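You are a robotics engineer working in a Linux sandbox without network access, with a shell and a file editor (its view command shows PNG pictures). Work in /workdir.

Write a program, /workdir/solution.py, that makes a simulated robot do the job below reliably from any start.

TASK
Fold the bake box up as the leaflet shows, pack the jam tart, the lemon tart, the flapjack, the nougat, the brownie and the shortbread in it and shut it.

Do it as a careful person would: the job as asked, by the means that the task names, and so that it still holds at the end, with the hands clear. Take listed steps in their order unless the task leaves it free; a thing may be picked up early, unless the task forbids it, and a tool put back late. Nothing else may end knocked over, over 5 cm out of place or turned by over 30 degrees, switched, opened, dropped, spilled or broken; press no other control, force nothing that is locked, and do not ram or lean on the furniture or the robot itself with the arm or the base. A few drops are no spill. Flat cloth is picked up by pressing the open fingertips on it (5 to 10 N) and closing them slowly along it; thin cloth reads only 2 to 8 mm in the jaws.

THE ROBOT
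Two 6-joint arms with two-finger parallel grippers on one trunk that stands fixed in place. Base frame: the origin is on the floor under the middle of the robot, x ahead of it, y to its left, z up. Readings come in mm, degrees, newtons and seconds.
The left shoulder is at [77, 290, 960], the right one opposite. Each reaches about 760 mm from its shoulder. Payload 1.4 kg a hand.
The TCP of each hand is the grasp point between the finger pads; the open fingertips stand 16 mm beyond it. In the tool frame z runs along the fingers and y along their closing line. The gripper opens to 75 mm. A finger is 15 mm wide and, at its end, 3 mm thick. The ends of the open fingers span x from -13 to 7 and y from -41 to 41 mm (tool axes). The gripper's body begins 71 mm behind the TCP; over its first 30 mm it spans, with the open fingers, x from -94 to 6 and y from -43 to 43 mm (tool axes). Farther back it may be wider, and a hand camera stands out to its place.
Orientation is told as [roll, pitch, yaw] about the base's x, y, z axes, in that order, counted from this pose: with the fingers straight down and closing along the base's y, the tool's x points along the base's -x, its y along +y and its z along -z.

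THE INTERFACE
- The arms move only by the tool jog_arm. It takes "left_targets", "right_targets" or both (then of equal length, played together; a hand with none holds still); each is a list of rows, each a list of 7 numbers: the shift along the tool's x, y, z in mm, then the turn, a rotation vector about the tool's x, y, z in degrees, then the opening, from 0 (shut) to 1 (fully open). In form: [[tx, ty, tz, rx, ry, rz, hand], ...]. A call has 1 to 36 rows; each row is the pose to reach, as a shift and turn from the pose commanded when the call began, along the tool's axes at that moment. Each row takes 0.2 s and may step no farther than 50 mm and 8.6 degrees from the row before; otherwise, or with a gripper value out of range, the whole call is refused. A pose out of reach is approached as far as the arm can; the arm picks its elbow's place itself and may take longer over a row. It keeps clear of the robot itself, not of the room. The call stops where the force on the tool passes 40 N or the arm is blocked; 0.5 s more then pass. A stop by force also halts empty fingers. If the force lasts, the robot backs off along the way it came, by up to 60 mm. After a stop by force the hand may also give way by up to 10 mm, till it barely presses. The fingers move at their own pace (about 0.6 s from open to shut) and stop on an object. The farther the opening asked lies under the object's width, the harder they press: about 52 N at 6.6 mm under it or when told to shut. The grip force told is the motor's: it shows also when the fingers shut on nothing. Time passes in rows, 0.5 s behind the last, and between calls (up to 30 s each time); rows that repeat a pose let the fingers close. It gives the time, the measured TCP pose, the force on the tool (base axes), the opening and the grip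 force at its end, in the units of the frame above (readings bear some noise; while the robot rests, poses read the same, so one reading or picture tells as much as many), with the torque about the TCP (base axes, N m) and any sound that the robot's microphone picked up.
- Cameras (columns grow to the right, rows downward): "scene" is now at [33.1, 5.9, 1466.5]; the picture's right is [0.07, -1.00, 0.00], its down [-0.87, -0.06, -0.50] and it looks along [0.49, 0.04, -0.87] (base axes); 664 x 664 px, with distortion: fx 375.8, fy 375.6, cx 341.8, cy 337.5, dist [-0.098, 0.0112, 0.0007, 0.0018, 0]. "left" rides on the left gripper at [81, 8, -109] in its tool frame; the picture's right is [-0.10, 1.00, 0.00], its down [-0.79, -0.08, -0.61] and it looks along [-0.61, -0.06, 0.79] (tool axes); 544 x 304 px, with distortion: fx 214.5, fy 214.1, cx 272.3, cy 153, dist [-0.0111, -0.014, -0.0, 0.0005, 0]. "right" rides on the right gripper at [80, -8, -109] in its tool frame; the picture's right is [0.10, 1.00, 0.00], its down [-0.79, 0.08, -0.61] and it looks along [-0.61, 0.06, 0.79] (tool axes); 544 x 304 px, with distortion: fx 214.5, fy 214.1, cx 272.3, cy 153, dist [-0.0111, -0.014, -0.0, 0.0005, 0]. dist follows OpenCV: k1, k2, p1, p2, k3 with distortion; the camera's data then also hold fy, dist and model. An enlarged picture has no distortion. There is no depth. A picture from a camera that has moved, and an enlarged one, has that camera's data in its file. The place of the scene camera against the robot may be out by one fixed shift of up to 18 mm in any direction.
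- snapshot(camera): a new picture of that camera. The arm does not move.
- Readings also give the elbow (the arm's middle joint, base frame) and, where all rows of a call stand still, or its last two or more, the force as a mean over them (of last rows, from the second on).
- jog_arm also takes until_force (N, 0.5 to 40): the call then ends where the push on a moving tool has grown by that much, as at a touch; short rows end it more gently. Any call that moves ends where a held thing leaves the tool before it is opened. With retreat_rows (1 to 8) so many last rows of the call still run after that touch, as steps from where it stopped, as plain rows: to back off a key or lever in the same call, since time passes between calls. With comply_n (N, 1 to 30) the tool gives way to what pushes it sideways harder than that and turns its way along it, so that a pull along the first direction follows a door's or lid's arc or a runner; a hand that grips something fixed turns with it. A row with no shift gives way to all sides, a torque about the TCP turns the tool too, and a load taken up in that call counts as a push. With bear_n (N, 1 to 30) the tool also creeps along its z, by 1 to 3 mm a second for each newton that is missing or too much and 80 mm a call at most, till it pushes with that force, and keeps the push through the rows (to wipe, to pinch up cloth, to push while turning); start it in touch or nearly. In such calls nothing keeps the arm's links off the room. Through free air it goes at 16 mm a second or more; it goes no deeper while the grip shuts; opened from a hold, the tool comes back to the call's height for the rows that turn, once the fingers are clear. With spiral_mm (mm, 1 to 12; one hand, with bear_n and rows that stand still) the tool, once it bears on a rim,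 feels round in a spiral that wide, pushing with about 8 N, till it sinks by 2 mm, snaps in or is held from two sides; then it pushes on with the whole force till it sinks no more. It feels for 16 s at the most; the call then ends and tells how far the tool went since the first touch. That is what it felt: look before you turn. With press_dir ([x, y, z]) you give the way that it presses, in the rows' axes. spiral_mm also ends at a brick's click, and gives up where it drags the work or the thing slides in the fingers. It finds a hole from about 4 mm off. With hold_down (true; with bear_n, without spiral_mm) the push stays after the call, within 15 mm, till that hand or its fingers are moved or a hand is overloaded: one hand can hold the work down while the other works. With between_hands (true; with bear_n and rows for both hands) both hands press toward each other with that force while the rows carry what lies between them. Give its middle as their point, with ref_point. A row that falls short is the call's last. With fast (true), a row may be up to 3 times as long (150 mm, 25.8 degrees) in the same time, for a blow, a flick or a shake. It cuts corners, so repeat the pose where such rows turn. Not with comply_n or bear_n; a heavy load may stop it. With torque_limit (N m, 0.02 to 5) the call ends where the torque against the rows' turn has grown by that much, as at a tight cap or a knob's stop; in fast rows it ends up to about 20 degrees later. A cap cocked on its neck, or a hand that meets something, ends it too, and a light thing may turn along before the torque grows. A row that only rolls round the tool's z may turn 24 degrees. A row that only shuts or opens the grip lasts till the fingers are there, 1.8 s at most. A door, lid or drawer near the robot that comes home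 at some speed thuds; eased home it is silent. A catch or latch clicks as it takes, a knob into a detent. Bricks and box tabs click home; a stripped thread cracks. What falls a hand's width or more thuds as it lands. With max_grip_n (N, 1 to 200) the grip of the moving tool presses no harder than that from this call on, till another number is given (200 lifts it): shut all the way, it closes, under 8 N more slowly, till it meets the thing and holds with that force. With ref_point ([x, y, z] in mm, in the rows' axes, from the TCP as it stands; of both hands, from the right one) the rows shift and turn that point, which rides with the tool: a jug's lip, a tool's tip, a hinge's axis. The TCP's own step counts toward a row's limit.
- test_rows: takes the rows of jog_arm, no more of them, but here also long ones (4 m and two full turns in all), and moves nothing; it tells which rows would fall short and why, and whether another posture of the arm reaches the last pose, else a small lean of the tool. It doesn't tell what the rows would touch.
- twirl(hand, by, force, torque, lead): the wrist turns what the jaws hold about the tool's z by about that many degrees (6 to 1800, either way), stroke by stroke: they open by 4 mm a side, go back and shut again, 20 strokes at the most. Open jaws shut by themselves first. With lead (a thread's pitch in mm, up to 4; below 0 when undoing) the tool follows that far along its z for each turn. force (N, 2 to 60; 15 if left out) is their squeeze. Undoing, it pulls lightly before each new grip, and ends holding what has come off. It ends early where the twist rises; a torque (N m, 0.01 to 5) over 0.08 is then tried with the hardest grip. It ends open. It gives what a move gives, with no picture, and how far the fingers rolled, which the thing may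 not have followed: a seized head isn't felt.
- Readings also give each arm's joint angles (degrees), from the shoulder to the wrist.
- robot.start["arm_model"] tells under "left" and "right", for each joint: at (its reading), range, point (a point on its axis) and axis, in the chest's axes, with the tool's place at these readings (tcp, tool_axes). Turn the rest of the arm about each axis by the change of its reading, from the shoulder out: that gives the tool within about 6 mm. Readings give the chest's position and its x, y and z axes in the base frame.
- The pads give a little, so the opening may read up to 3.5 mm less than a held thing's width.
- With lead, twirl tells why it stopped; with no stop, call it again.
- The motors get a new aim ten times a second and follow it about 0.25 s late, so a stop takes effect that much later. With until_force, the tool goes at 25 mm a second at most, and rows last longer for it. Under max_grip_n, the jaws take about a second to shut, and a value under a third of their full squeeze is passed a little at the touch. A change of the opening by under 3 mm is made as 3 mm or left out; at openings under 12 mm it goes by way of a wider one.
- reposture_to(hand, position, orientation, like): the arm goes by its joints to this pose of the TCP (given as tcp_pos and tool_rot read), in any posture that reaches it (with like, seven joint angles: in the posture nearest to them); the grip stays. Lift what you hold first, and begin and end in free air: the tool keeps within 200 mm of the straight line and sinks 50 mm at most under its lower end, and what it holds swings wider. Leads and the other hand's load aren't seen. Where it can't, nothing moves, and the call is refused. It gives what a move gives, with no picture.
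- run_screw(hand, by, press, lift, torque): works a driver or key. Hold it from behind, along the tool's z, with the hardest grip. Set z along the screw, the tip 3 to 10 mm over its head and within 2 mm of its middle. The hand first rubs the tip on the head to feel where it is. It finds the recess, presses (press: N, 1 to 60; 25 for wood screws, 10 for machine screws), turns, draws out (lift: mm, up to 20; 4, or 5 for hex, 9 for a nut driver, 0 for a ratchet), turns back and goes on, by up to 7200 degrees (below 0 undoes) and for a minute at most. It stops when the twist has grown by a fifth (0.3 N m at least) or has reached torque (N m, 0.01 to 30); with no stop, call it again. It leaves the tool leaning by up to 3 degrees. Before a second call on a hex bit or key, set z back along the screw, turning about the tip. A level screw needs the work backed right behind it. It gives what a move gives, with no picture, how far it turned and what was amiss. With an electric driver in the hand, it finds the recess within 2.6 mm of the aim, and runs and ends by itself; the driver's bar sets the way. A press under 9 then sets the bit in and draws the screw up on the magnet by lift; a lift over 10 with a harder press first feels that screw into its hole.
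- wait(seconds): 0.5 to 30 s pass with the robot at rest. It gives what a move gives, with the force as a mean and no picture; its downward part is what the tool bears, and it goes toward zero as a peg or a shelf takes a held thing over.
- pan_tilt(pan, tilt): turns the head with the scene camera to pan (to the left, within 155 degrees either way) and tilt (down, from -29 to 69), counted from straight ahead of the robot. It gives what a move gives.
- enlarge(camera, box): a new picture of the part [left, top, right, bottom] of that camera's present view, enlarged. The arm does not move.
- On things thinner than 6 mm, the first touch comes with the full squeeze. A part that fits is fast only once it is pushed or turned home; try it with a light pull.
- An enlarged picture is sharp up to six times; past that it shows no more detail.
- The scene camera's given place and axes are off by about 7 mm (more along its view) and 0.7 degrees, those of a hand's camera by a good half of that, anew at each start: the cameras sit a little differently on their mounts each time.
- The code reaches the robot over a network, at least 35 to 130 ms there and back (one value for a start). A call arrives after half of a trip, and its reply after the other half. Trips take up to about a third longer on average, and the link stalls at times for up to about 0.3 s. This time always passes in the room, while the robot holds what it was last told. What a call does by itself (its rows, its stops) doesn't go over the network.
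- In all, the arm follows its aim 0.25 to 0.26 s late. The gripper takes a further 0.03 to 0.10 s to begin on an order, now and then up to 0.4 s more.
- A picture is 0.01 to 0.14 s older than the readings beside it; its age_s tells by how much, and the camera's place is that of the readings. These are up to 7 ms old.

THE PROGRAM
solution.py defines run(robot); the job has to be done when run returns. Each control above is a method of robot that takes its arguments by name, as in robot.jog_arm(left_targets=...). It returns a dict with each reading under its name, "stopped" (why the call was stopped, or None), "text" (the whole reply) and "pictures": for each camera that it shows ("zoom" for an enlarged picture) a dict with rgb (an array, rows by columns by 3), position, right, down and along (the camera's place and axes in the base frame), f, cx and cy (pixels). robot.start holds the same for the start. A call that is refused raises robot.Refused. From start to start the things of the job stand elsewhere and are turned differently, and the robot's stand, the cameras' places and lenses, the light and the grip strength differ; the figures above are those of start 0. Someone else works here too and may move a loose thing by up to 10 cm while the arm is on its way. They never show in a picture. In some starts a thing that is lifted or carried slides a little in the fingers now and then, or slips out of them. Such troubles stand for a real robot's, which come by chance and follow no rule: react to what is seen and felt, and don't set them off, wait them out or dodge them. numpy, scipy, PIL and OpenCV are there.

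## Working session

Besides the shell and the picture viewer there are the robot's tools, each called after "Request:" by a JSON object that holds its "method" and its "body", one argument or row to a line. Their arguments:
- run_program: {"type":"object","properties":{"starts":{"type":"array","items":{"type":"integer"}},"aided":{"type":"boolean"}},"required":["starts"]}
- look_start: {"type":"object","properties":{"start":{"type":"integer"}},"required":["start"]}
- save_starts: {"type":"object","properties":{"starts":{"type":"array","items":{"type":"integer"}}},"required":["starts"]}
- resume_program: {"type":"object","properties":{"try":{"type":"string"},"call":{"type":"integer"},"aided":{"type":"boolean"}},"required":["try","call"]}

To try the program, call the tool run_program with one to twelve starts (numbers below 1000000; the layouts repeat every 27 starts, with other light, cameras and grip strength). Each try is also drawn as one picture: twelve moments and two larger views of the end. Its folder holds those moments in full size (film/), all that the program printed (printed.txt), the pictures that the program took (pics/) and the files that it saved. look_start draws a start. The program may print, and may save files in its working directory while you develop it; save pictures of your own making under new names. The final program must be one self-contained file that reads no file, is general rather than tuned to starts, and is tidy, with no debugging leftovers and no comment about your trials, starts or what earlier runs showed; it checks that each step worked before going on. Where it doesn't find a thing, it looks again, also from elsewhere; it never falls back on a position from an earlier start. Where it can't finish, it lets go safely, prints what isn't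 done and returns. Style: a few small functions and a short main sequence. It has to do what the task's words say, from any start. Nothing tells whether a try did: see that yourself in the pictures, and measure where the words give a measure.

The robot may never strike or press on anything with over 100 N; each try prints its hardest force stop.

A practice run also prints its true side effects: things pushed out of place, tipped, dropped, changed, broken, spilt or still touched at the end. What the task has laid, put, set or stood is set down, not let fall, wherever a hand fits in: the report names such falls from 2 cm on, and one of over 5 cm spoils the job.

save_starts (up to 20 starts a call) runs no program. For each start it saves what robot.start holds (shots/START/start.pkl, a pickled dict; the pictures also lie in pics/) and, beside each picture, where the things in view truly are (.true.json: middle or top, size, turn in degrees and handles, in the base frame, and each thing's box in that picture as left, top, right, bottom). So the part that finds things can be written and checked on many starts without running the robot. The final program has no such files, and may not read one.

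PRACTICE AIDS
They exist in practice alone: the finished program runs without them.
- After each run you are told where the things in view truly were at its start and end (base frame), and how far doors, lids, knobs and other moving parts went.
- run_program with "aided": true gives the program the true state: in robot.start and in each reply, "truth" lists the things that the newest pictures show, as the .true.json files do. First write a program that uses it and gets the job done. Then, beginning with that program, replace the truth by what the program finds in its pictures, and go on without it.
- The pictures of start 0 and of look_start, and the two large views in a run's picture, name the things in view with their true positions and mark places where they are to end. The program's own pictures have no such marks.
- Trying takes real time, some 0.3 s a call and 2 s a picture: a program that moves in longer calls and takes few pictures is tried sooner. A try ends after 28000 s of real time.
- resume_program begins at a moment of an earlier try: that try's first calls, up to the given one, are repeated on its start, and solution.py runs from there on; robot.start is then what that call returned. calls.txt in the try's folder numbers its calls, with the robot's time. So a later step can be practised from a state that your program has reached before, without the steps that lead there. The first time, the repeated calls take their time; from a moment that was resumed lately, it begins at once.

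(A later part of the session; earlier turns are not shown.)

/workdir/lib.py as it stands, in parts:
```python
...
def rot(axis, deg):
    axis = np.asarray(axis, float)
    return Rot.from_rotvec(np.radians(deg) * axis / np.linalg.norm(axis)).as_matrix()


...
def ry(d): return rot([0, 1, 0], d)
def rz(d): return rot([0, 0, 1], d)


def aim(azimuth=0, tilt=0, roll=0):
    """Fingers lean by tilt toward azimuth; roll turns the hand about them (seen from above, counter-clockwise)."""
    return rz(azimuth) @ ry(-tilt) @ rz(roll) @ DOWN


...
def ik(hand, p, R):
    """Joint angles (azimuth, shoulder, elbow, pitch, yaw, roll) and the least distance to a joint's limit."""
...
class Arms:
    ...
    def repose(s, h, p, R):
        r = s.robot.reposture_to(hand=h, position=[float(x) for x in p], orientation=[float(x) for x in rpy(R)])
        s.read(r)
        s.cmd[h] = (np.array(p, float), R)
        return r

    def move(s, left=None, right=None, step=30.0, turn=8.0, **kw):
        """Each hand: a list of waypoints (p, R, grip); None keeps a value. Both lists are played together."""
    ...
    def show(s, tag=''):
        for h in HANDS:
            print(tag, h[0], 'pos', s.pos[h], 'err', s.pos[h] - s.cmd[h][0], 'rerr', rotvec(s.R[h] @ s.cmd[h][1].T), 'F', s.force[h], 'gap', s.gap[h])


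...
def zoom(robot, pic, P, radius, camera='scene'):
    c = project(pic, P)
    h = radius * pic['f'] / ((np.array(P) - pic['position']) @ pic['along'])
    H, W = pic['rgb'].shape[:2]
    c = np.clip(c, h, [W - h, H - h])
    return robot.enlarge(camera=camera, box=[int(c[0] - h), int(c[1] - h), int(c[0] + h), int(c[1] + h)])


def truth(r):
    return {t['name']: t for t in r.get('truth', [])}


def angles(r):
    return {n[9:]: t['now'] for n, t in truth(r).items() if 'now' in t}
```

Request:
{"method": "run_program", "body": {
  "starts": [18],
  "aided": true
}}

```text
start 18: the program ran to its end; ended at 33 s after 41 calls; force stops 0; side effects: bake box is still touched; picture: runs/005_start18/film.png
truly, at the start (base frame, mm): bake box middle [405.0, 189.0, 741.0], turned -89.0 degrees; jam tart middle [385.0, -54.0, 752.0], turned -176.0 degrees; bake box inside top [407.0, 189.0, 743.0], turned -89.0 degrees; lemon tart middle [309.0, -53.0, 752.0], turned 172.0 degrees; flapjack middle [384.0, -129.0, 753.0], turned -177.0 degrees; nougat middle [308.0, -128.0, 754.0], turned 176.0 degrees; brownie middle [383.0, -204.0, 754.0], turned -173.0 degrees; shortbread middle [307.0, -203.0, 752.0], turned 174.0 degrees; baking tray middle [346.0, -129.0, 744.0], turned 179.0 degrees; bake box right front ear middle [304.0, 72.0, 741.0], turned to -0.0 degrees (shut 90.0, open 0.0); bake box front wall middle [305.0, 187.0, 741.0], turned to -0.0 degrees (shut 90.0, open 0.0); bake box right side middle [407.0, 73.0, 741.0], turned to 0.0 degrees (shut 90.0, open 0.0); bake box wall top middle [278.0, 186.0, 741.0], turned to -0.0 degrees (shut 90.0, open 0.0); bake box inner wall middle [251.0, 186.0, 741.0], turned to 0.0 degrees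 (shut 90.0, open 0.0); bake box right back ear middle [507.0, 75.0, 741.0], turned to 0.0 degrees (shut 90.0, open 0.0); bake box left front ear middle [300.0, 302.0, 741.0], turned to -0.0 degrees (shut 90.0, open 0.0)
truly, at the end (base frame, mm): bake box middle [411.0, 199.0, 741.0], turned -89.0 degrees; jam tart middle [385.0, -54.0, 752.0], turned -176.0 degrees; bake box inside top [413.0, 199.0, 743.0], turned -89.0 degrees; lemon tart middle [309.0, -53.0, 752.0], turned 172.0 degrees; nougat middle [308.0, -128.0, 754.0], turned 176.0 degrees; bake box left side middle [410.0, 314.0, 742.0], turned to 0.0 degrees (shut 90.0, open 0.0); bake box back wall middle [512.0, 200.0, 741.0], turned to 0.0 degrees (shut 90.0, open 0.0); bake box front wall middle [311.0, 198.0, 742.0], turned to 0.0 degrees (shut 90.0, open 0.0); bake box right side middle [413.0, 84.0, 742.0], turned to 0.0 degrees (shut 90.0, open 0.0); bake box left front ear middle [308.0, 313.0, 742.0], turned to 0.0 degrees (shut 90.0, open 0.0); bake box left back ear middle [510.0, 315.0, 742.0], turned to 0.0 degrees (shut 90.0, open 0.0); bake box wall top middle [284.0, 198.0, 742.0], turned to -0.0 degrees (shut 90.0, open 0.0); bake box right back ear middle [512.0, 85.0, 742.0], turned to 0.0 degrees (shut 90.0, open 0.0); bake box right front ear middle [310.0, 83.0, 742.0], turned to 0.0 degrees (shut 90.0, open 0.0); bake box inner wall middle [258.0, 197.0, 742.0], turned to -0.0 degrees (shut 90.0, open 0.0); bake box lid middle [607.0, 201.0, 741.0], turned to -0.0 degrees (shut 90.0, open 0.0)
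truly, parts that move: bake box right front ear turns from 90 (shut) to 0 (open) degrees: -0 at the start, -0 to -0 on the way, 0 at the end; bake box front wall turns from 90 (shut) to 0 (open) degrees: -0 at the start, -0 to -0 on the way, 0 at the end; bake box right side turns from 90 (shut) to 0 (open) degrees: 0 at the start, 0 to 0 on the way, 0 at the end; bake box wall top turns from 90 (shut) to 0 (open) degrees: -0 at the start, -0 to -0 on the way, -0 at the end; bake box inner wall turns from 90 (shut) to 0 (open) degrees: 0 at the start, 0 to 0 on the way, -0 at the end; bake box right back ear turns from 90 (shut) to 0 (open) degrees: 0 at the start, 0 to 0 on the way, 0 at the end; bake box left front ear turns from 90 (shut) to 0 (open) degrees: -0 at the start, -0 to -0 on the way, 0 at the end; bake box left side turns from 90 (shut) to 0 (open) degrees: 0 at the start, 0 to 0 on the way, 0 at the end
 l pos [403.8 354.5 782.8] err [1.7 0.5 2.8] rerr [ 0.  -0.4  0.1] F [ 0.5 -0.3  1.4] gap 0.0
 r pos [409.1  56.2 940.9] err [ 1.8 -2.8  0.9] rerr [-0.3  0.1 -0.2] F [1.9 2.1 1.1] gap 0.0
770 [404.  355.5 771.8] [-0.2 -0.4  0.7]
767 [403.4 354.5 769.4] [-0.2  1.   0.1]
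764 [403.6 355.  766.4] [-3.6 -0.8  2.2]
761 [403.1 355.4 763.4] [ 1.7 -0.2  0.2]
758 [402.8 354.6 761.1] [ 0.6 -0.3 -0.7]
755 [403.6 354.6 757.9] [-0.3 -0.1  0.9]
752 [403.  355.1 754.9] [-1.5  0.1  1.4]
749 [403.2 354.7 754.7] [-1.6  0.7  2.9]
746 [403.2 355.  754.5] [-2.4 -0.3  4.5]
743 [403.2 355.5 754.3] [-2.4 -1.2  6.4]
740 [403.3 354.6 754.1] [-2.8 -1.5  7. ]
737 [403.3 354.7 753.8] [-3.4 -0.3  8.4]
734 [403.3 354.8 753.6] [-2.3  0.4 11.9]
731 [403.4 354.5 753.7] [-2.2 -0.8 11.5]
770 [406.2 169.4 775.4] [-1.7 -2.1  0.6]
767 [405.8 168.8 771.2] [-1.4 -2.   0.6]
764 [406.5 169.8 768.9] [0.4 0.3 0. ]
761 [407.5 169.5 766.2] [0.7 0.7 2.6]
758 [406.3 169.3 762.8] [1.  0.3 1.3]
755 [405.7 169.6 759.5] [-5.4 -7.2  2.4]
752 [406.2 169.3 758.5] [-0.4  0.3  0.9]
749 [406.8 169.8 758.6] [1.5 2.5 1.8]
746 [406.9 170.2 758.1] [-1.4 -0.3  1.8]
743 [407.5 171.7 757.6] [-1.1 -1.3  2.9]
740 [408.2 172.1 757.2] [-2.9 -3.8  4.4]
737 [409.3 173.1 757.1] [-3.2 -4.4  3. ]
734 [410.2 174.6 756.9] [-4.  -5.3  4.5]
731 [411.2 176.  756.9] [-2.3 -1.8  5.4]
728 [412.5 177.7 756.9] [-1.4 -0.6  4.5]
725 [413.1 178.7 756.6] [-1.8 -2.1  6.1]
722 [414.3 179.8 756.2] [-2.7 -3.6  6.6]
719 [414.8 181.1 756. ] [-4.1 -4.8  8.4]
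```

```bash
cd /workdir; ./mont.py -1 'pics/*.png@3:'
```

```text
/workdir/runs/005_start18 5
```

View /workdir/my/v.jpg

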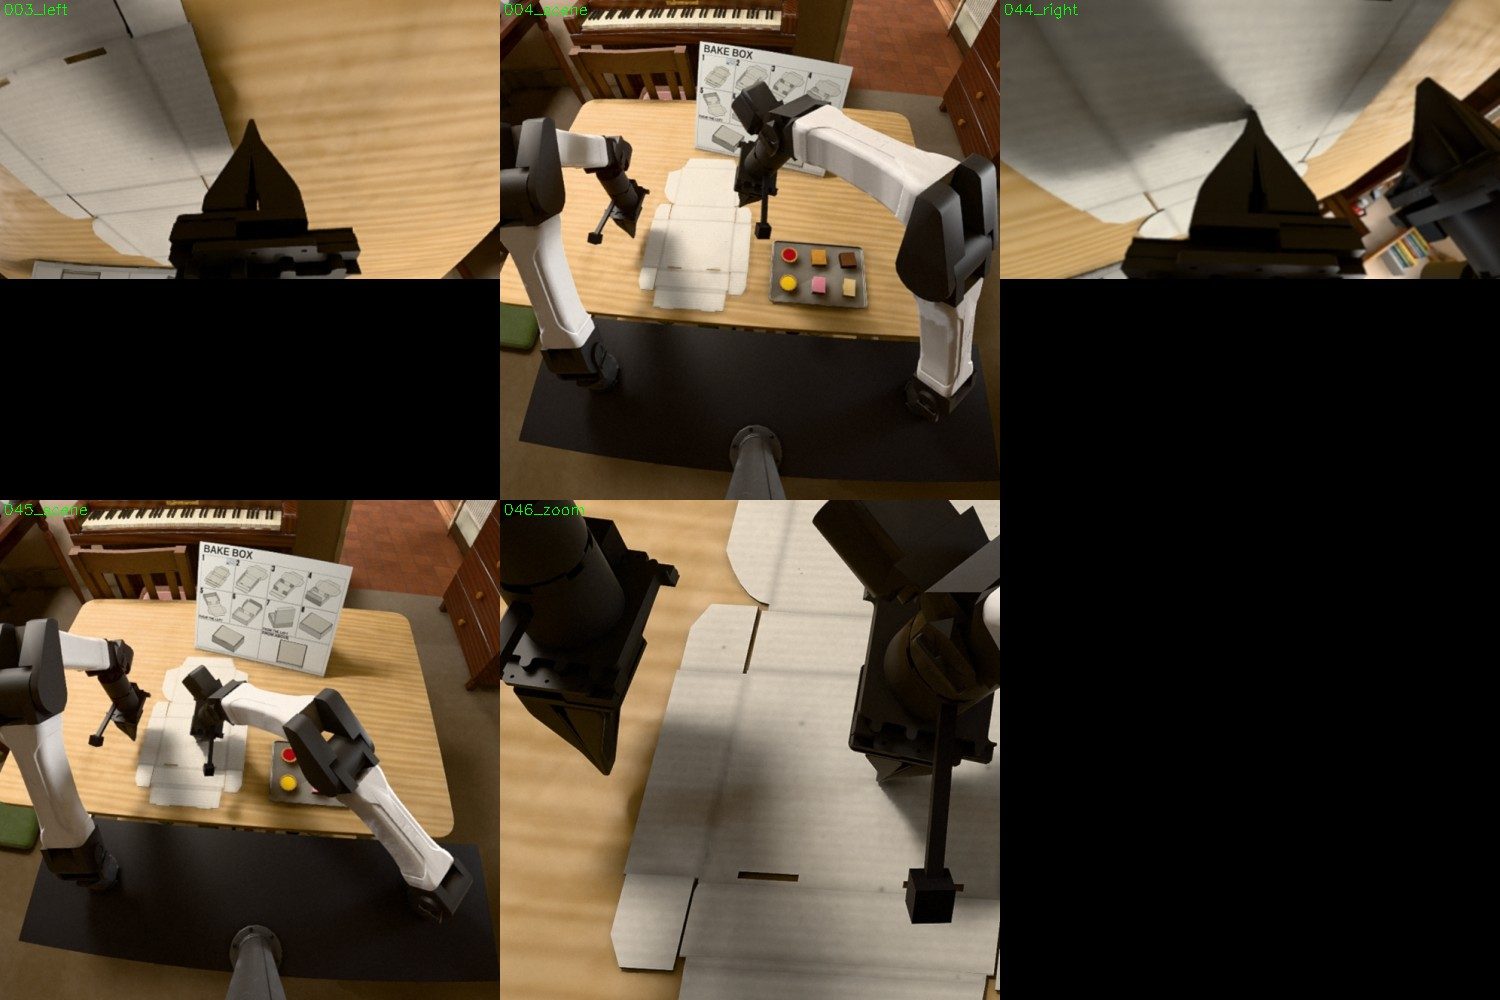

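```bash
cd /workdir; cat >> lib.py <<'EOF'


def fk(hand, q):
    """TCP, tool axes and the geometric Jacobian (mm, rad) of the joint angles that ik gives."""
    p = np.array([60, 300 if hand == 'left' else -300, 960.0]); R = np.eye(3)
    chain = [((0, 0, 1), q[0], (20, 0, 0)), ((0, 1, 0), q[1], (0, 0, 264)), ((0, 1, 0), q[2] - 90, (245, 0, 60)),
             ((0, 1, 0), q[3], (74, 0, 0)), ((0, 0, 1), q[4], (0, 0, 0)), ((1, 0, 0), q[5], (166.3, 0, -44))]
    pts, axes = [], []
    for axis, angle, link in chain:
        pts.append(p); axes.append(R @ axis)
        R = R @ rot(axis, angle)
        p = p + R @ link
    J = np.array([np.r_[np.cross(a, p - c), a] for a, c in zip(axes, pts)]).T
    return p, R @ ry(90), J


STIFF = np.array([80, 80, 80, 10, 10, 10]) * 1000.0


def pressing(hand, p, R, force):
    """The pose to command so that the tool rests at p, R and pushes with this force."""
    q, _ = ik(hand, np.asarray(p, float), R)
    J = fk(hand, q)[2]
    return fk(hand, q + np.degrees(J[:3].T @ np.asarray(force, float) / STIFF))[:2]


def felt(A, h, K=None):
    q, _ = ik(h, A.pos[h], A.R[h]); qc, _ = ik(h, *A.cmd[h])
    return qc - q
EOF
cat > solution.py <<'EOF'
import sys
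sys.path.insert(0,'/workdir')
from lib import *
def run(robot):
    A=Arms(robot); sc=robot.start['pictures']['scene']
    b=truth(robot.start)['bake box']; C=np.array([*b['centre'][:2],740.]); B=rz(b['yaw'])
    W=lambda u,v,z: C+B@np.array([u,v,z],float)
    RL=aim(-90,20,90); RR=aim(60,25,-60)
    A.repose('left',W(-165,0,150),RL); A.repose('right',W(130,0,200),RR)
    A.move(left=[(W(-155,0,40),None,0)],right=[(W(50,0,40),RR,0)])
    A.move(right=[(W(50,0,16),)],left=[(W(-152,0,14),)],step=10)
    A.move(right=[pressing('right',W(50,0,18),RR,[0,0,-12])],step=10); A.show()
    print('dq',felt(A,'right'),'tau',fk('right',ik('right',A.pos['right'],A.R['right'])[0])[2][:3].T@A.force['right']/1000)
    A.move(left=[pressing('left',W(-152,0,14),RL,[0,0,-2])]); A.show()
    def rep(t):
        print(t,'tcp',B.T@(A.pos['left']-C),'F',A.force['left'],'side',angles(A.last).get('left side'),'box',truth(A.last).get('bake box',{}).get('centre'))
    for u in (-146,-142,-138,-134,-130):
        A.move(left=[pressing('left',W(u,0,14),RL,[0,0,-2])]); rep(u)
    zoom(robot,sc,W(-110,0,20),70)
    for a in (5,10,15,20,30,45,60,75,90):
        r=35
        A.move(left=[(W(-91.5-5-r*np.cos(np.radians(a)),0,14+r*np.sin(np.radians(a))),RL)]); rep(a)
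        if a in (20,60,90): zoom(robot,sc,W(-110,0,20),70)
    A.move(left=[(W(-140,0,70),)]); rep('off')
    zoom(robot,sc,W(-110,0,20),70)
EOF
```

```text
(no output)
```

Request:
{"method": "run_program", "body": {
  "starts": [18],
  "aided": true
}}

```text
start 18: the program ran to its end; ended at 21 s after 26 calls; force stops 0; side effects: bake box is still touched; picture: runs/006_start18/film.png
truly, at the start (base frame, mm): bake box middle [405.0, 189.0, 741.0], turned -89.0 degrees; jam tart middle [385.0, -54.0, 752.0], turned -176.0 degrees; bake box inside top [407.0, 189.0, 743.0], turned -89.0 degrees; lemon tart middle [309.0, -53.0, 752.0], turned 172.0 degrees; flapjack middle [384.0, -129.0, 753.0], turned -177.0 degrees; nougat middle [308.0, -128.0, 754.0], turned 176.0 degrees; brownie middle [383.0, -204.0, 754.0], turned -173.0 degrees; shortbread middle [307.0, -203.0, 752.0], turned 174.0 degrees; baking tray middle [346.0, -129.0, 744.0], turned 179.0 degrees; bake box right front ear middle [304.0, 72.0, 741.0], turned to -0.0 degrees (shut 90.0, open 0.0); bake box front wall middle [305.0, 187.0, 741.0], turned to -0.0 degrees (shut 90.0, open 0.0); bake box right side middle [407.0, 73.0, 741.0], turned to 0.0 degrees (shut 90.0, open 0.0); bake box wall top middle [278.0, 186.0, 741.0], turned to -0.0 degrees (shut 90.0, open 0.0); bake box inner wall middle [251.0, 186.0, 741.0], turned to 0.0 degrees (shut 90.0, open 0.0); bake box right back ear middle [507.0, 75.0, 741.0], turned to 0.0 degrees (shut 90.0, open 0.0); bake box left front ear middle [300.0, 302.0, 741.0], turned to -0.0 degrees (shut 90.0, open 0.0)
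truly, at the end (base frame, mm): bake box middle [405.0, 189.0, 741.0], turned -89.0 degrees; jam tart middle [385.0, -54.0, 752.0], turned -176.0 degrees; bake box inside top [407.0, 189.0, 743.0], turned -89.0 degrees; lemon tart middle [309.0, -53.0, 752.0], turned 172.0 degrees; flapjack middle [384.0, -129.0, 753.0], turned -177.0 degrees; nougat middle [308.0, -128.0, 754.0], turned 176.0 degrees; brownie middle [383.0, -204.0, 754.0], turned -173.0 degrees; shortbread middle [307.0, -203.0, 752.0], turned 174.0 degrees; bake box left side middle [403.0, 304.0, 742.0], turned to 0.0 degrees (shut 90.0, open 0.0); bake box right side middle [407.0, 73.0, 741.0], turned to 0.0 degrees (shut 90.0, open 0.0); bake box front wall middle [305.0, 187.0, 741.0], turned to -0.0 degrees (shut 90.0, open 0.0); bake box back wall middle [505.0, 190.0, 741.0], turned to 0.0 degrees (shut 90.0, open 0.0); bake box left back ear middle [502.0, 305.0, 742.0], turned to 0.0 degrees (shut 90.0, open 0.0); bake box left front ear middle [300.0, 302.0, 742.0], turned to 0.0 degrees (shut 90.0, open 0.0); bake box right front ear middle [304.0, 72.0, 742.0], turned to -0.0 degrees (shut 90.0, open 0.0); bake box right back ear middle [507.0, 75.0, 741.0], turned to 0.0 degrees (shut 90.0, open 0.0)
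truly, parts that move: bake box right front ear turns from 90 (shut) to 0 (open) degrees: -0 at the start, -0 to -0 on the way, -0 at the end; bake box front wall turns from 90 (shut) to 0 (open) degrees: -0 at the start, -0 to -0 on the way, -0 at the end; bake box right side turns from 90 (shut) to 0 (open) degrees: 0 at the start, 0 to 0 on the way, 0 at the end; bake box wall top turns from 90 (shut) to 0 (open) degrees: -0 at the start, -0 to -0 on the way, -0 at the end; bake box inner wall turns from 90 (shut) to 0 (open) degrees: 0 at the start, 0 to 0 on the way, 0 at the end; bake box right back ear turns from 90 (shut) to 0 (open) degrees: 0 at the start, 0 to 0 on the way, 0 at the end; bake box left front ear turns from 90 (shut) to 0 (open) degrees: -0 at the start, -0 to -0 on the way, 0 at the end; bake box left side turns from 90 (shut) to 0 (open) degrees: 0 at the start, 0 to 0 on the way, 0 at the end
 l pos [403.  342.3 756.7] err [0.7 1.3 2.7] rerr [ 0.2 -0.2  0. ] F [0.7 0.6 0.5] gap 0.0
 r pos [407.  136.1 755.4] err [31.5 43.  57.3] rerr [10.7 -6.2 -0.2] F [ 4.3  4.8 10.7] gap 0.0
dq [ 0.2  4.7  1.8  5.5 -2.7 -0.9] tau [-0.2 -7.  -5.3 -2.2  0.4  0.4]
 l pos [403.7 342.7 755.7] err [1.8 0.2 6. ] rerr [-0.1 -0.4  0.1] F [-0.1  0.1  2.3] gap 0.0
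 r pos [405.7 136.8 755. ] err [30.2 43.7 56.9] rerr [10.6 -6.2 -0.1] F [ 2.3  1.4 11. ] gap 0.0
-146 tcp [-152.8    2.    15.5] F [1.  3.2 4.5] side 0.0 box [405.0, 189.0, 741.0]
-142 tcp [-152.3    1.9   15.7] F [1.7 4.4 6.2] side 0.0 box [405.0, 189.0, 741.0]
-138 tcp [-151.8    1.8   15.6] F [-0.2  3.8  4.8] side 0.0 box [405.0, 189.0, 741.0]
-134 tcp [-150.     2.2   15.8] F [1.4 5.  3.6] side 0.0 box [405.0, 189.0, 741.0]
-130 tcp [-148.3    2.5   16.1] F [1.5 4.5 3.1] side 0.0 box [405.0, 189.0, 741.0]
5 tcp [-142.7    0.8   16.9] F [-1.   2.8 -0.5] side -0.0 box [405.0, 189.0, 741.0]
10 tcp [-142.7    0.7   17. ] F [ 0.3  2.4 -0.6] side -0.0 box [405.0, 189.0, 741.0]
15 tcp [-142.8    1.3   18. ] F [ 1.   4.5 -1. ] side -0.0 box [405.0, 189.0, 741.0]
20 tcp [-133.4    0.6   22.1] F [-2.7 -0.2  0.2] side 0.0 box [405.0, 189.0, 741.0]
30 tcp [-129.7   -0.7   27.5] F [-1.3  0.1 -1.4] side 0.0 box [405.0, 189.0, 741.0]
45 tcp [-123.9   -0.3   35.2] F [-0.4 -0.5 -0.9] side 0.0 box [405.0, 189.0, 741.0]
60 tcp [-116.6    1.3   41.2] F [ 1.3  1.  -2.5] side 0.0 box [405.0, 189.0, 741.0]
75 tcp [-107.7    1.3   44.4] F [ 5.1  1.4 -1.7] side 0.0 box [405.0, 189.0, 741.0]
90 tcp [-98.8  -0.2  46.4] F [ 2.2  1.  -1.3] side 0.0 box [405.0, 189.0, 741.0]
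off tcp [-139.8   -1.1   65.5] F [ 0.  -0.2 -1. ] side 0.0 box [405.0, 189.0, 741.0]
```

```bash
cd /workdir; ./mont.py -1 -w 300 -c 5
```

```text
/workdir/runs/006_start18 5
```

View /workdir/my/v.jpg

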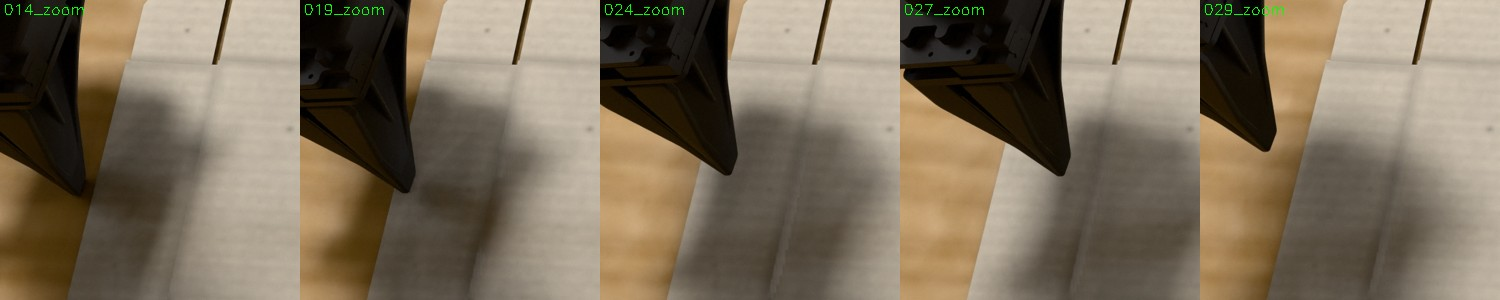

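```bash
cd /workdir; cat > solution.py <<'EOF'
import sys
sys.path.insert(0,'/workdir')
from lib import *
def run(robot):
    A=Arms(robot); sc=robot.start['pictures']['scene']
    b=truth(robot.start)['bake box']; C=np.array([*b['centre'][:2],740.]); B=rz(b['yaw'])
    W=lambda u,v,z: C+B@np.array([u,v,z],float)
    RL=aim(-90,20,90); RR=aim(60,25,-60)
    A.repose('left',W(-165,0,150),RL); A.repose('right',W(130,0,200),RR)
    A.move(right=[(W(50,0,40),RR,0)])
    A.move(right=[(W(50,0,16),)],step=10)
    A.move(right=[pressing('right',W(50,0,18),RR,[0,0,-14])],step=10)
    tip=np.array([0,39,15.])
    def rep(t):
        print(t,'tip',B.T@(A.pos['left']+A.R['left']@tip-C),'F',A.force['left'],'side',angles(A.last).get('left side'),'box',truth(A.last).get('bake box',{}).get('centre'))
    for tilt in (8,20,35,50):
        RL=aim(-90,tilt,90)
        at=lambda u,z,F=(0,0,0): pressing('left',W(u,0,z)-RL@tip,RL,B@np.array(F,float))
        A.move(left=[(*at(-150,30),1)])
        A.move(left=[at(-148,5)],step=10); rep('tilt %d'%tilt)
        A.move(left=[at(-146,0,(0,0,-2))],step=5); rep('down')
        A.move(left=[at(-141,0,(7,0,-2))],step=3); rep('in')
        zoom(robot,sc,W(-130,0,10),50)
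        A.move(left=[at(-141,0,(6,0,1))],step=3); rep('up')
        A.move(left=[at(-141,5,(5,0,2))],step=3); rep('up')
        A.move(left=[at(-139,12,(3,0,2))],step=3); rep('up')
        zoom(robot,sc,W(-130,0,10),50)
        if angles(A.last).get('left side',0)>5: break
EOF
```

```text
(no output)
```

Request:
{"method": "run_program", "body": {
  "starts": [18],
  "aided": true
}}

```text
start 18: the program ran to its end; ended at 48 s after 41 calls; force stops 0; side effects: bake box is still touched; picture: runs/007_start18/film.png
truly, at the start (base frame, mm): bake box middle [405.0, 189.0, 741.0], turned -89.0 degrees; jam tart middle [385.0, -54.0, 752.0], turned -176.0 degrees; bake box inside top [407.0, 189.0, 743.0], turned -89.0 degrees; lemon tart middle [309.0, -53.0, 752.0], turned 172.0 degrees; flapjack middle [384.0, -129.0, 753.0], turned -177.0 degrees; nougat middle [308.0, -128.0, 754.0], turned 176.0 degrees; brownie middle [383.0, -204.0, 754.0], turned -173.0 degrees; shortbread middle [307.0, -203.0, 752.0], turned 174.0 degrees; baking tray middle [346.0, -129.0, 744.0], turned 179.0 degrees; bake box right front ear middle [304.0, 72.0, 741.0], turned to -0.0 degrees (shut 90.0, open 0.0); bake box front wall middle [305.0, 187.0, 741.0], turned to -0.0 degrees (shut 90.0, open 0.0); bake box right side middle [407.0, 73.0, 741.0], turned to 0.0 degrees (shut 90.0, open 0.0); bake box wall top middle [278.0, 186.0, 741.0], turned to -0.0 degrees (shut 90.0, open 0.0); bake box inner wall middle [251.0, 186.0, 741.0], turned to 0.0 degrees (shut 90.0, open 0.0); bake box right back ear middle [507.0, 75.0, 741.0], turned to 0.0 degrees (shut 90.0, open 0.0); bake box left front ear middle [300.0, 302.0, 741.0], turned to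 -0.0 degrees (shut 90.0, open 0.0)
truly, at the end (base frame, mm): bake box middle [405.0, 188.0, 741.0], turned -89.0 degrees; jam tart middle [385.0, -54.0, 752.0], turned -176.0 degrees; bake box inside top [407.0, 189.0, 743.0], turned -89.0 degrees; lemon tart middle [309.0, -53.0, 752.0], turned 172.0 degrees; flapjack middle [384.0, -129.0, 753.0], turned -177.0 degrees; nougat middle [308.0, -128.0, 754.0], turned 176.0 degrees; brownie middle [383.0, -204.0, 754.0], turned -173.0 degrees; shortbread middle [307.0, -203.0, 752.0], turned 174.0 degrees; bake box left side middle [403.0, 304.0, 741.0], turned to -0.0 degrees (shut 90.0, open 0.0); bake box right side middle [407.0, 73.0, 741.0], turned to 0.0 degrees (shut 90.0, open 0.0); bake box front wall middle [305.0, 187.0, 742.0], turned to 0.0 degrees (shut 90.0, open 0.0); bake box back wall middle [505.0, 190.0, 741.0], turned to 0.0 degrees (shut 90.0, open 0.0); bake box left back ear middle [503.0, 305.0, 742.0], turned to 0.0 degrees (shut 90.0, open 0.0); bake box left front ear middle [300.0, 302.0, 742.0], turned to 0.0 degrees (shut 90.0, open 0.0); bake box right front ear middle [304.0, 72.0, 742.0], turned to 0.0 degrees (shut 90.0, open 0.0); bake box right back ear middle [507.0, 75.0, 742.0], turned to 0.0 degrees (shut 90.0, open 0.0)
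truly, parts that move: bake box right front ear turns from 90 (shut) to 0 (open) degrees: -0 at the start, -0 to -0 on the way, 0 at the end; bake box front wall turns from 90 (shut) to 0 (open) degrees: -0 at the start, -0 to -0 on the way, 0 at the end; bake box right side turns from 90 (shut) to 0 (open) degrees: 0 at the start, 0 to 0 on the way, 0 at the end; bake box wall top turns from 90 (shut) to 0 (open) degrees: -0 at the start, -0 to -0 on the way, -0 at the end; bake box inner wall turns from 90 (shut) to 0 (open) degrees: 0 at the start, 0 to 0 on the way, -0 at the end; bake box right back ear turns from 90 (shut) to 0 (open) degrees: 0 at the start, 0 to 0 on the way, 0 at the end; bake box left front ear turns from 90 (shut) to 0 (open) degrees: -0 at the start, -0 to -0 on the way, 0 at the end; bake box left side turns from 90 (shut) to 0 (open) degrees: 0 at the start, 0 to 2.4 on the way, -0 at the end
tilt 8 tip [-147.1    1.8    7.1] F [0.3 0.1 0.3] side 0.0 box [405.0, 189.0, 741.0]
down tip [-147.     1.3    0.3] F [-0.9  0.2  3.7] side 0.0 box [405.0, 189.0, 741.0]
in tip [-135.5    1.     0.8] F [0.6 5.5 2. ] side -0.0 box [405.0, 189.0, 741.0]
up tip [-136.1    0.3    1. ] F [-3.4  3.1  0.1] side 0.0 box [405.0, 189.0, 741.0]
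up tip [-136.5    0.1    3.2] F [ 0.1  3.9 -1.7] side 1.5 box [405.0, 189.0, 741.0]
up tip [-133.     1.8   12. ] F [ 0.8  0.3 -1. ] side 0.8 box [405.0, 189.0, 741.0]
tilt 20 tip [-148.2    1.1    6.8] F [1.  0.9 1.4] side 0.8 box [405.0, 189.0, 741.0]
down tip [-148.1    1.1    1.5] F [0.7 1.5 3.6] side 0.8 box [405.0, 189.0, 741.0]
in tip [-136.5   -0.6    1.9] F [-4.4  5.4  3.1] side 0.7 box [405.0, 189.0, 741.0]
up tip [-136.4   -0.2    2.5] F [-0.7  4.3  0.2] side 0.8 box [405.0, 189.0, 741.0]
up tip [-137.3   -0.     4.5] F [ 2.6  3.9 -2.3] side 2.4 box [405.0, 189.0, 741.0]
up tip [-130.5   -3.3   12.1] F [ 3.5  1.3 -1.7] side 0.6 box [405.0, 189.0, 741.0]
tilt 35 tip [-149.9    1.4    7.9] F [-1.9 -1.2  1.2] side 0.6 box [405.0, 189.0, 741.0]
down tip [-149.6    1.7    2.3] F [-5.3 -2.7  4.7] side 0.6 box [405.0, 189.0, 741.0]
in tip [-137.3    1.     3.1] F [-2.7  3.4  3.3] side 0.4 box [405.0, 189.0, 741.0]
up tip [-137.6    1.5    4.4] F [ 2.5  5.9 -2.3] side 0.9 box [405.0, 188.0, 741.0]
up tip [-124.    -1.1   10.4] F [ 0.8  0.  -0.9] side -0.0 box [405.0, 188.0, 741.0]
up tip [-121.8   -4.6   18.4] F [ 4.   1.9 -3.1] side -0.0 box [405.0, 188.0, 741.0]
tilt 50 tip [-149.2    0.8    6.9] F [-1.  -0.5  0.5] side -0.0 box [405.0, 188.0, 741.0]
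down tip [-149.9    1.4    3.6] F [3.6 1.8 2.1] side -0.0 box [405.0, 188.0, 741.0]
in tip [-138.7    1.3    3.8] F [-1.6  4.6  3.1] side -0.0 box [405.0, 188.0, 741.0]
up tip [-138.5    1.5    4.5] F [0.4 5.8 1.1] side -0.0 box [405.0, 188.0, 741.0]
up tip [-125.2   -2.5   12.5] F [-0.5  0.8 -0.4] side -0.0 box [405.0, 188.0, 741.0]
up tip [-124.9   -3.9   19.9] F [ 1.4  1.3 -0.8] side -0.0 box [405.0, 188.0, 741.0]
```

```bash
cd /workdir; ./mont.py -1 -w 300 -c 4
```

```text
/workdir/runs/007_start18 8
```

View /workdir/my/v.jpg

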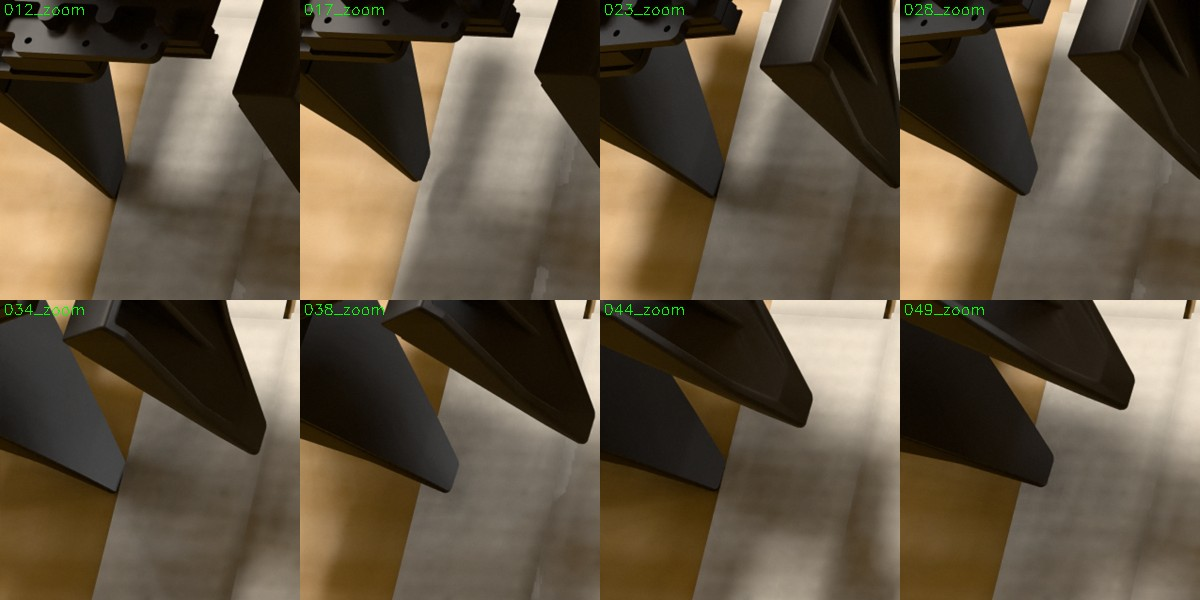

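```bash
cd /workdir; cat > solution.py <<'EOF'
import sys
sys.path.insert(0,'/workdir')
from lib import *
def run(robot):
    A=Arms(robot); sc=robot.start['pictures']['scene']
    b=truth(robot.start)['bake box']; C=np.array([*b['centre'][:2],740.]); B=rz(b['yaw'])
    W=lambda u,v,z: C+B@np.array([u,v,z],float)
    RL=aim(-90,20,90); RR=aim(60,25,-60)
    A.repose('left',W(-165,0,150),RL); A.repose('right',W(130,0,200),RR)
    A.move(right=[(W(50,0,40),RR,0)])
    A.move(right=[(W(50,0,16),)],step=10)
    A.move(right=[pressing('right',W(50,0,18),RR,[0,0,-18])],step=10)
    tip=np.array([0,39,15.])
    def rep(t):
        print(t,'tip',B.T@(A.pos['left']+A.R['left']@tip-C),'F',A.force['left'],'side',angles(A.last).get('left side'),'box',truth(A.last).get('bake box',{}).get('centre'))
    for tilt,F,sp in ((12,6,15),(12,10,15),(12,10,4),(25,10,15),(5,10,15),(12,14,15)):
        RL=aim(-90,tilt,90)
        at=lambda u,z,F=(0,0,0): pressing('left',W(u,0,z)-RL@tip,RL,B@np.array(F,float))
        A.move(left=[(*at(-150,30),1)])
        A.move(left=[at(-148,5),at(-146,0,(0,0,-2))],step=10)
        A.move(left=[at(-136,0,(F,0,-3))],step=6); rep('%s in'%str((tilt,F,sp)))
        A.move(left=[at(-135,10,(F,0,2)),at(-128,20,(F/3,0,2))],step=sp); rep('   up')
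        if angles(A.last).get('left side',0)>8: break
    zoom(robot,sc,W(-120,0,10),70)
    if angles(A.last).get('left side',0)>8:
      for a in (40,55,70):
        A.move(left=[at(-91.5-30/np.tan(np.radians(a))-3,28)],step=8); rep(a)
      zoom(robot,sc,W(-120,0,10),70)
      A.move(left=[at(-150,28)],step=8); rep('off')
      zoom(robot,sc,W(-120,0,10),70)
EOF
```

```text
(no output)
```

Request:
{"method": "run_program", "body": {
  "starts": [18],
  "aided": true
}}

```text
start 18: the program ran to its end; ended at 48 s after 30 calls; force stops 0; side effects: bake box is still touched; picture: runs/008_start18/film.png
truly, at the start (base frame, mm): bake box middle [405.0, 189.0, 741.0], turned -89.0 degrees; jam tart middle [385.0, -54.0, 752.0], turned -176.0 degrees; bake box inside top [407.0, 189.0, 743.0], turned -89.0 degrees; lemon tart middle [309.0, -53.0, 752.0], turned 172.0 degrees; flapjack middle [384.0, -129.0, 753.0], turned -177.0 degrees; nougat middle [308.0, -128.0, 754.0], turned 176.0 degrees; brownie middle [383.0, -204.0, 754.0], turned -173.0 degrees; shortbread middle [307.0, -203.0, 752.0], turned 174.0 degrees; baking tray middle [346.0, -129.0, 744.0], turned 179.0 degrees; bake box right front ear middle [304.0, 72.0, 741.0], turned to -0.0 degrees (shut 90.0, open 0.0); bake box front wall middle [305.0, 187.0, 741.0], turned to -0.0 degrees (shut 90.0, open 0.0); bake box right side middle [407.0, 73.0, 741.0], turned to 0.0 degrees (shut 90.0, open 0.0); bake box wall top middle [278.0, 186.0, 741.0], turned to -0.0 degrees (shut 90.0, open 0.0); bake box inner wall middle [251.0, 186.0, 741.0], turned to 0.0 degrees (shut 90.0, open 0.0); bake box right back ear middle [507.0, 75.0, 741.0], turned to 0.0 degrees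 (shut 90.0, open 0.0); bake box left front ear middle [300.0, 302.0, 741.0], turned to -0.0 degrees (shut 90.0, open 0.0)
truly, at the end (base frame, mm): bake box middle [405.0, 183.0, 741.0], turned -89.0 degrees; jam tart middle [385.0, -54.0, 752.0], turned -176.0 degrees; bake box inside top [407.0, 183.0, 743.0], turned -89.0 degrees; lemon tart middle [309.0, -53.0, 752.0], turned 172.0 degrees; flapjack middle [384.0, -129.0, 753.0], turned -177.0 degrees; nougat middle [308.0, -128.0, 754.0], turned 176.0 degrees; brownie middle [383.0, -204.0, 754.0], turned -173.0 degrees; shortbread middle [307.0, -203.0, 752.0], turned 174.0 degrees; bake box left side middle [403.0, 298.0, 742.0], turned to 0.1 degrees (shut 90.0, open 0.0); bake box right side middle [407.0, 68.0, 742.0], turned to 0.0 degrees (shut 90.0, open 0.0); bake box front wall middle [305.0, 181.0, 742.0], turned to 0.0 degrees (shut 90.0, open 0.0); bake box back wall middle [505.0, 184.0, 741.0], turned to 0.0 degrees (shut 90.0, open 0.0); bake box left back ear middle [503.0, 299.0, 742.0], turned to 0.0 degrees (shut 90.0, open 0.0); bake box left front ear middle [301.0, 296.0, 742.0], turned to 0.0 degrees (shut 90.0, open 0.0); bake box right back ear middle [507.0, 70.0, 742.0], turned to 0.0 degrees (shut 90.0, open 0.0); bake box right front ear middle [305.0, 66.0, 742.0], turned to 0.0 degrees (shut 90.0, open 0.0)
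truly, parts that move: bake box right front ear turns from 90 (shut) to 0 (open) degrees: -0 at the start, -0 to -0 on the way, 0 at the end; bake box front wall turns from 90 (shut) to 0 (open) degrees: -0 at the start, -0 to -0 on the way, 0 at the end; bake box right side turns from 90 (shut) to 0 (open) degrees: 0 at the start, 0 to 0 on the way, 0 at the end; bake box wall top turns from 90 (shut) to 0 (open) degrees: -0 at the start, -0 to -0 on the way, -0 at the end; bake box inner wall turns from 90 (shut) to 0 (open) degrees: 0 at the start, 0 to 0 on the way, -0 at the end; bake box right back ear turns from 90 (shut) to 0 (open) degrees: 0 at the start, 0 to 0 on the way, 0 at the end; bake box left front ear turns from 90 (shut) to 0 (open) degrees: -0 at the start, -0 to -0 on the way, 0 at the end; bake box left side turns from 90 (shut) to 0 (open) degrees: 0 at the start, 0 to 0.3 on the way, 0.1 at the end
(12, 6, 15) in tip [-135.8    1.6    0.8] F [0.5 4.6 2.3] side 0.0 box [405.0, 189.0, 741.0]
   up tip [-126.2   -0.7   21.5] F [ 4.6  1.5 -3.3] side -0.0 box [405.0, 189.0, 741.0]
(12, 10, 15) in tip [-134.2    1.2    0.6] F [0.  9.4 4.5] side -0.0 box [405.0, 189.0, 741.0]
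   up tip [-121.6   -0.9   20.1] F [ 2.5  1.9 -2.7] side -0.0 box [405.0, 189.0, 741.0]
(12, 10, 4) in tip [-134.    -1.4    1. ] F [-5.3  9.   5.4] side -0.0 box [405.0, 189.0, 741.0]
   up tip [-117.9   -1.3   19.8] F [ 1.8 -0.8 -2.1] side 0.0 box [405.0, 188.0, 741.0]
(25, 10, 15) in tip [-135.     0.3    2.4] F [0.4 9.7 5.9] side -0.0 box [405.0, 188.0, 741.0]
   up tip [-118.9    0.3   21.8] F [ 0.   1.3 -0.9] side 0.3 box [405.0, 188.0, 741.0]
(5, 10, 15) in tip [-133.5    0.1   -0.1] F [-4.3  8.7  3.2] side 0.2 box [405.0, 188.0, 741.0]
   up tip [-121.1    1.3   20.9] F [ 6.3  0.9 -2.8] side -0.0 box [405.0, 188.0, 741.0]
(12, 14, 15) in tip [-132.3    0.2    1.2] F [-1.4 12.1 -0.6] side -0.0 box [405.0, 188.0, 741.0]
   up tip [-111.6    0.7   22.3] F [-0.7  0.6 -1.2] side 0.1 box [405.0, 183.0, 741.0]
```

```bash
cd /workdir; cat > solution.py <<'EOF'
import sys
sys.path.insert(0,'/workdir')
from lib import *
def run(robot):
    A=Arms(robot); sc=robot.start['pictures']['scene']
    b=truth(robot.start)['bake box']; C=np.array([*b['centre'][:2],740.]); B=rz(b['yaw'])
    W=lambda u,v,z: C+B@np.array([u,v,z],float)
    RL=aim(-90,20,90); RR=aim(60,25,-60)
    A.repose('left',W(-165,0,150),RL); A.repose('right',W(130,0,200),RR)
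    A.move(right=[(W(50,0,40),RR,0)])
    A.move(right=[(W(50,0,16),)],step=10)
    A.move(right=[pressing('right',W(50,0,18),RR,[0,0,-14])],step=10)
    def probe(u,v,az,roll,tilt,F,sp,h,names):
        RL=aim(az,tilt,roll); d=rz(az)[:,0]; up=np.array([0,0,1.])
        tip=np.array([0,-39*np.sign(RL[:,1]@d),15.])
        at=lambda s,z,f=0,fz=0: pressing('left',W(u,v,z)+s*d-RL@tip,RL,f*d+fz*up)
        def rep(t):
            e=A.pos['left']+A.R['left']@tip-W(u,v,0); an=angles(A.last)
            print(t,'s,z %.1f %.1f'%(e@d,e[2]),'F %.1f %.1f'%(A.force['left']@d,A.force['left'][2]),[an.get(n) for n in names])
        A.move(left=[(A.cmd['left'][0]+[0,0,40],),(*at(-12,40),1)])
        A.move(left=[at(-10,5),at(-8,0,0,-2)],step=10)
        A.move(left=[at(2,0,F+2,-2),at(2,0,F,-1)],step=5); rep('%s in'%str((u,v,tilt,F,sp,h)))
        A.move(left=[at(2,0,F,2),at(2+h*h/100,h,F,2.5)],step=sp); rep('   up')
        A.move(left=[(A.cmd['left'][0]-15*d,)],step=8); rep('   off')
    for tilt,F,sp,h in ((8,4,.7,6),(8,2.5,.7,6),(8,6,.7,6),(15,4,.7,12)):
        probe(-138.7,0,-90,90,tilt,F,sp,h,['left side'])
    for tilt,F,sp,h in ((8,3,1.5,12),(15,4,1.5,20)):
        probe(-110,-132,0,90,tilt,F,sp,h,['left side','left front ear'])
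    zoom(robot,sc,W(-100,-90,10),90)
    for tilt,F,sp,h in ((8,3,1.5,12),(15,4,1.5,20)):
        probe(-50,-177,0,90,tilt,F,sp,h,['front wall','wall top','inner wall'])
    zoom(robot,sc,W(-60,-120,10),90)
EOF
```

```text
(no output)
```

Request:
{"method": "run_program", "body": {
  "starts": [18],
  "aided": true
}}

```text
start 18: the program ran to its end; ended at 105 s after 47 calls; force stops 0; side effects: bake box is still touched; picture: runs/009_start18/film.png
truly, at the start (base frame, mm): bake box middle [405.0, 189.0, 741.0], turned -89.0 degrees; jam tart middle [385.0, -54.0, 752.0], turned -176.0 degrees; bake box inside top [407.0, 189.0, 743.0], turned -89.0 degrees; lemon tart middle [309.0, -53.0, 752.0], turned 172.0 degrees; flapjack middle [384.0, -129.0, 753.0], turned -177.0 degrees; nougat middle [308.0, -128.0, 754.0], turned 176.0 degrees; brownie middle [383.0, -204.0, 754.0], turned -173.0 degrees; shortbread middle [307.0, -203.0, 752.0], turned 174.0 degrees; baking tray middle [346.0, -129.0, 744.0], turned 179.0 degrees; bake box right front ear middle [304.0, 72.0, 741.0], turned to -0.0 degrees (shut 90.0, open 0.0); bake box front wall middle [305.0, 187.0, 741.0], turned to -0.0 degrees (shut 90.0, open 0.0); bake box right side middle [407.0, 73.0, 741.0], turned to 0.0 degrees (shut 90.0, open 0.0); bake box wall top middle [278.0, 186.0, 741.0], turned to -0.0 degrees (shut 90.0, open 0.0); bake box inner wall middle [251.0, 186.0, 741.0], turned to 0.0 degrees (shut 90.0, open 0.0); bake box right back ear middle [507.0, 75.0, 741.0], turned to 0.0 degrees (shut 90.0, open 0.0); bake box left front ear middle [300.0, 302.0, 741.0], turned to -0.0 degrees (shut 90.0, open 0.0)
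truly, at the end (base frame, mm): bake box middle [411.0, 187.0, 741.0], turned -92.0 degrees; jam tart middle [385.0, -54.0, 752.0], turned -176.0 degrees; bake box inside top [412.0, 187.0, 743.0], turned -92.0 degrees; lemon tart middle [309.0, -53.0, 752.0], turned 172.0 degrees; flapjack middle [384.0, -129.0, 753.0], turned -177.0 degrees; nougat middle [308.0, -128.0, 754.0], turned 176.0 degrees; brownie middle [383.0, -204.0, 754.0], turned -173.0 degrees; shortbread middle [307.0, -203.0, 752.0], turned 174.0 degrees; bake box wall top middle [284.0, 191.0, 742.0], turned to 0.7 degrees (shut 90.0, open 0.0); bake box right side middle [407.0, 72.0, 742.0], turned to 0.0 degrees (shut 90.0, open 0.0); bake box inner wall middle [257.0, 192.0, 742.0], turned to 0.9 degrees (shut 90.0, open 0.0); bake box front wall middle [310.0, 190.0, 741.0], turned to -0.0 degrees (shut 90.0, open 0.0); bake box left front ear middle [312.0, 305.0, 742.0], turned to 0.0 degrees (shut 90.0, open 0.0); bake box back wall middle [511.0, 184.0, 741.0], turned to 0.0 degrees (shut 90.0, open 0.0); bake box right front ear middle [305.0, 75.0, 742.0], turned to 0.0 degrees (shut 90.0, open 0.0); bake box right back ear middle [507.0, 69.0, 742.0], turned to 0.0 degrees (shut 90.0, open 0.0)
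truly, parts that move: bake box right front ear turns from 90 (shut) to 0 (open) degrees: -0 at the start, -0 to -0 on the way, 0 at the end; bake box front wall turns from 90 (shut) to 0 (open) degrees: -0 at the start, -0 to 6.2 on the way, -0 at the end; bake box right side turns from 90 (shut) to 0 (open) degrees: 0 at the start, 0 to 0 on the way, 0 at the end; bake box wall top turns from 90 (shut) to 0 (open) degrees: -0 at the start, -0 to 3.6 on the way, 0.7 at the end; bake box inner wall turns from 90 (shut) to 0 (open) degrees: 0 at the start, 0 to 3.1 on the way, 0.9 at the end; bake box right back ear turns from 90 (shut) to 0 (open) degrees: 0 at the start, 0 to 0 on the way, 0 at the end; bake box left front ear turns from 90 (shut) to 0 (open) degrees: -0 at the start, -0 to 9 on the way, 0 at the end; bake box left side turns from 90 (shut) to 0 (open) degrees: 0 at the start, 0 to 5.9 on the way, -0 at the end
(-138.7, 0, 8, 4, 0.7, 6) in s,z 2.2 0.8 F -3.4 0.9 [-0.0]
   up s,z 2.8 4.3 F -4.2 -4.2 [3.1]
   off s,z 3.9 6.5 F -0.9 -1.4 [1.3]
(-138.7, 0, 8, 2.5, 0.7, 6) in s,z 1.9 1.0 F -2.2 0.3 [1.2]
   up s,z 2.5 4.1 F -3.7 -2.3 [4.4]
   off s,z -1.5 5.1 F 0.5 -2.4 [1.4]
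(-138.7, 0, 8, 6, 0.7, 6) in s,z 3.3 0.9 F -4.9 0.4 [1.2]
   up s,z 3.4 4.1 F -4.8 -2.5 [4.2]
   off s,z 1.7 5.6 F -2.2 -3.2 [5.9]
(-138.7, 0, 15, 4, 0.7, 12) in s,z 2.1 1.5 F -2.7 1.7 [-0.0]
   up s,z 20.0 14.1 F 0.2 0.3 [0.5]
   off s,z 6.8 16.3 F -0.3 0.1 [0.5]
(-110, -132, 8, 3, 1.5, 12) in s,z 9.1 1.7 F -6.0 2.9 [0.2, -0.0]
   up s,z 10.3 11.7 F -2.5 -1.5 [0.2, 9.0]
   off s,z 20.1 19.5 F 2.1 -0.4 [0.2, -0.0]
(-110, -132, 15, 4, 1.5, 20) in s,z -8.4 2.4 F -4.0 9.6 [0.2, -0.0]
   up s,z 45.7 31.3 F -0.9 -2.2 [-0.0, 0.0]
   off s,z 33.1 33.1 F 0.3 0.5 [-0.0, 0.0]
(-50, -177, 8, 3, 1.5, 12) in s,z 9.0 2.2 F -3.9 3.1 [0.0, 0.0, -0.0]
   up s,z 9.8 12.6 F -2.7 -1.1 [3.9, 1.8, 1.4]
   off s,z 19.7 18.7 F 3.7 -1.9 [0.3, 1.2, 1.3]
(-50, -177, 15, 4, 1.5, 20) in s,z -8.5 2.6 F -6.5 19.7 [0.3, 1.2, 1.3]
   up s,z 12.2 21.0 F -3.4 -2.1 [6.2, 3.6, 3.1]
   off s,z 27.7 33.1 F 1.7 -1.6 [-0.0, 0.7, 0.9]
```

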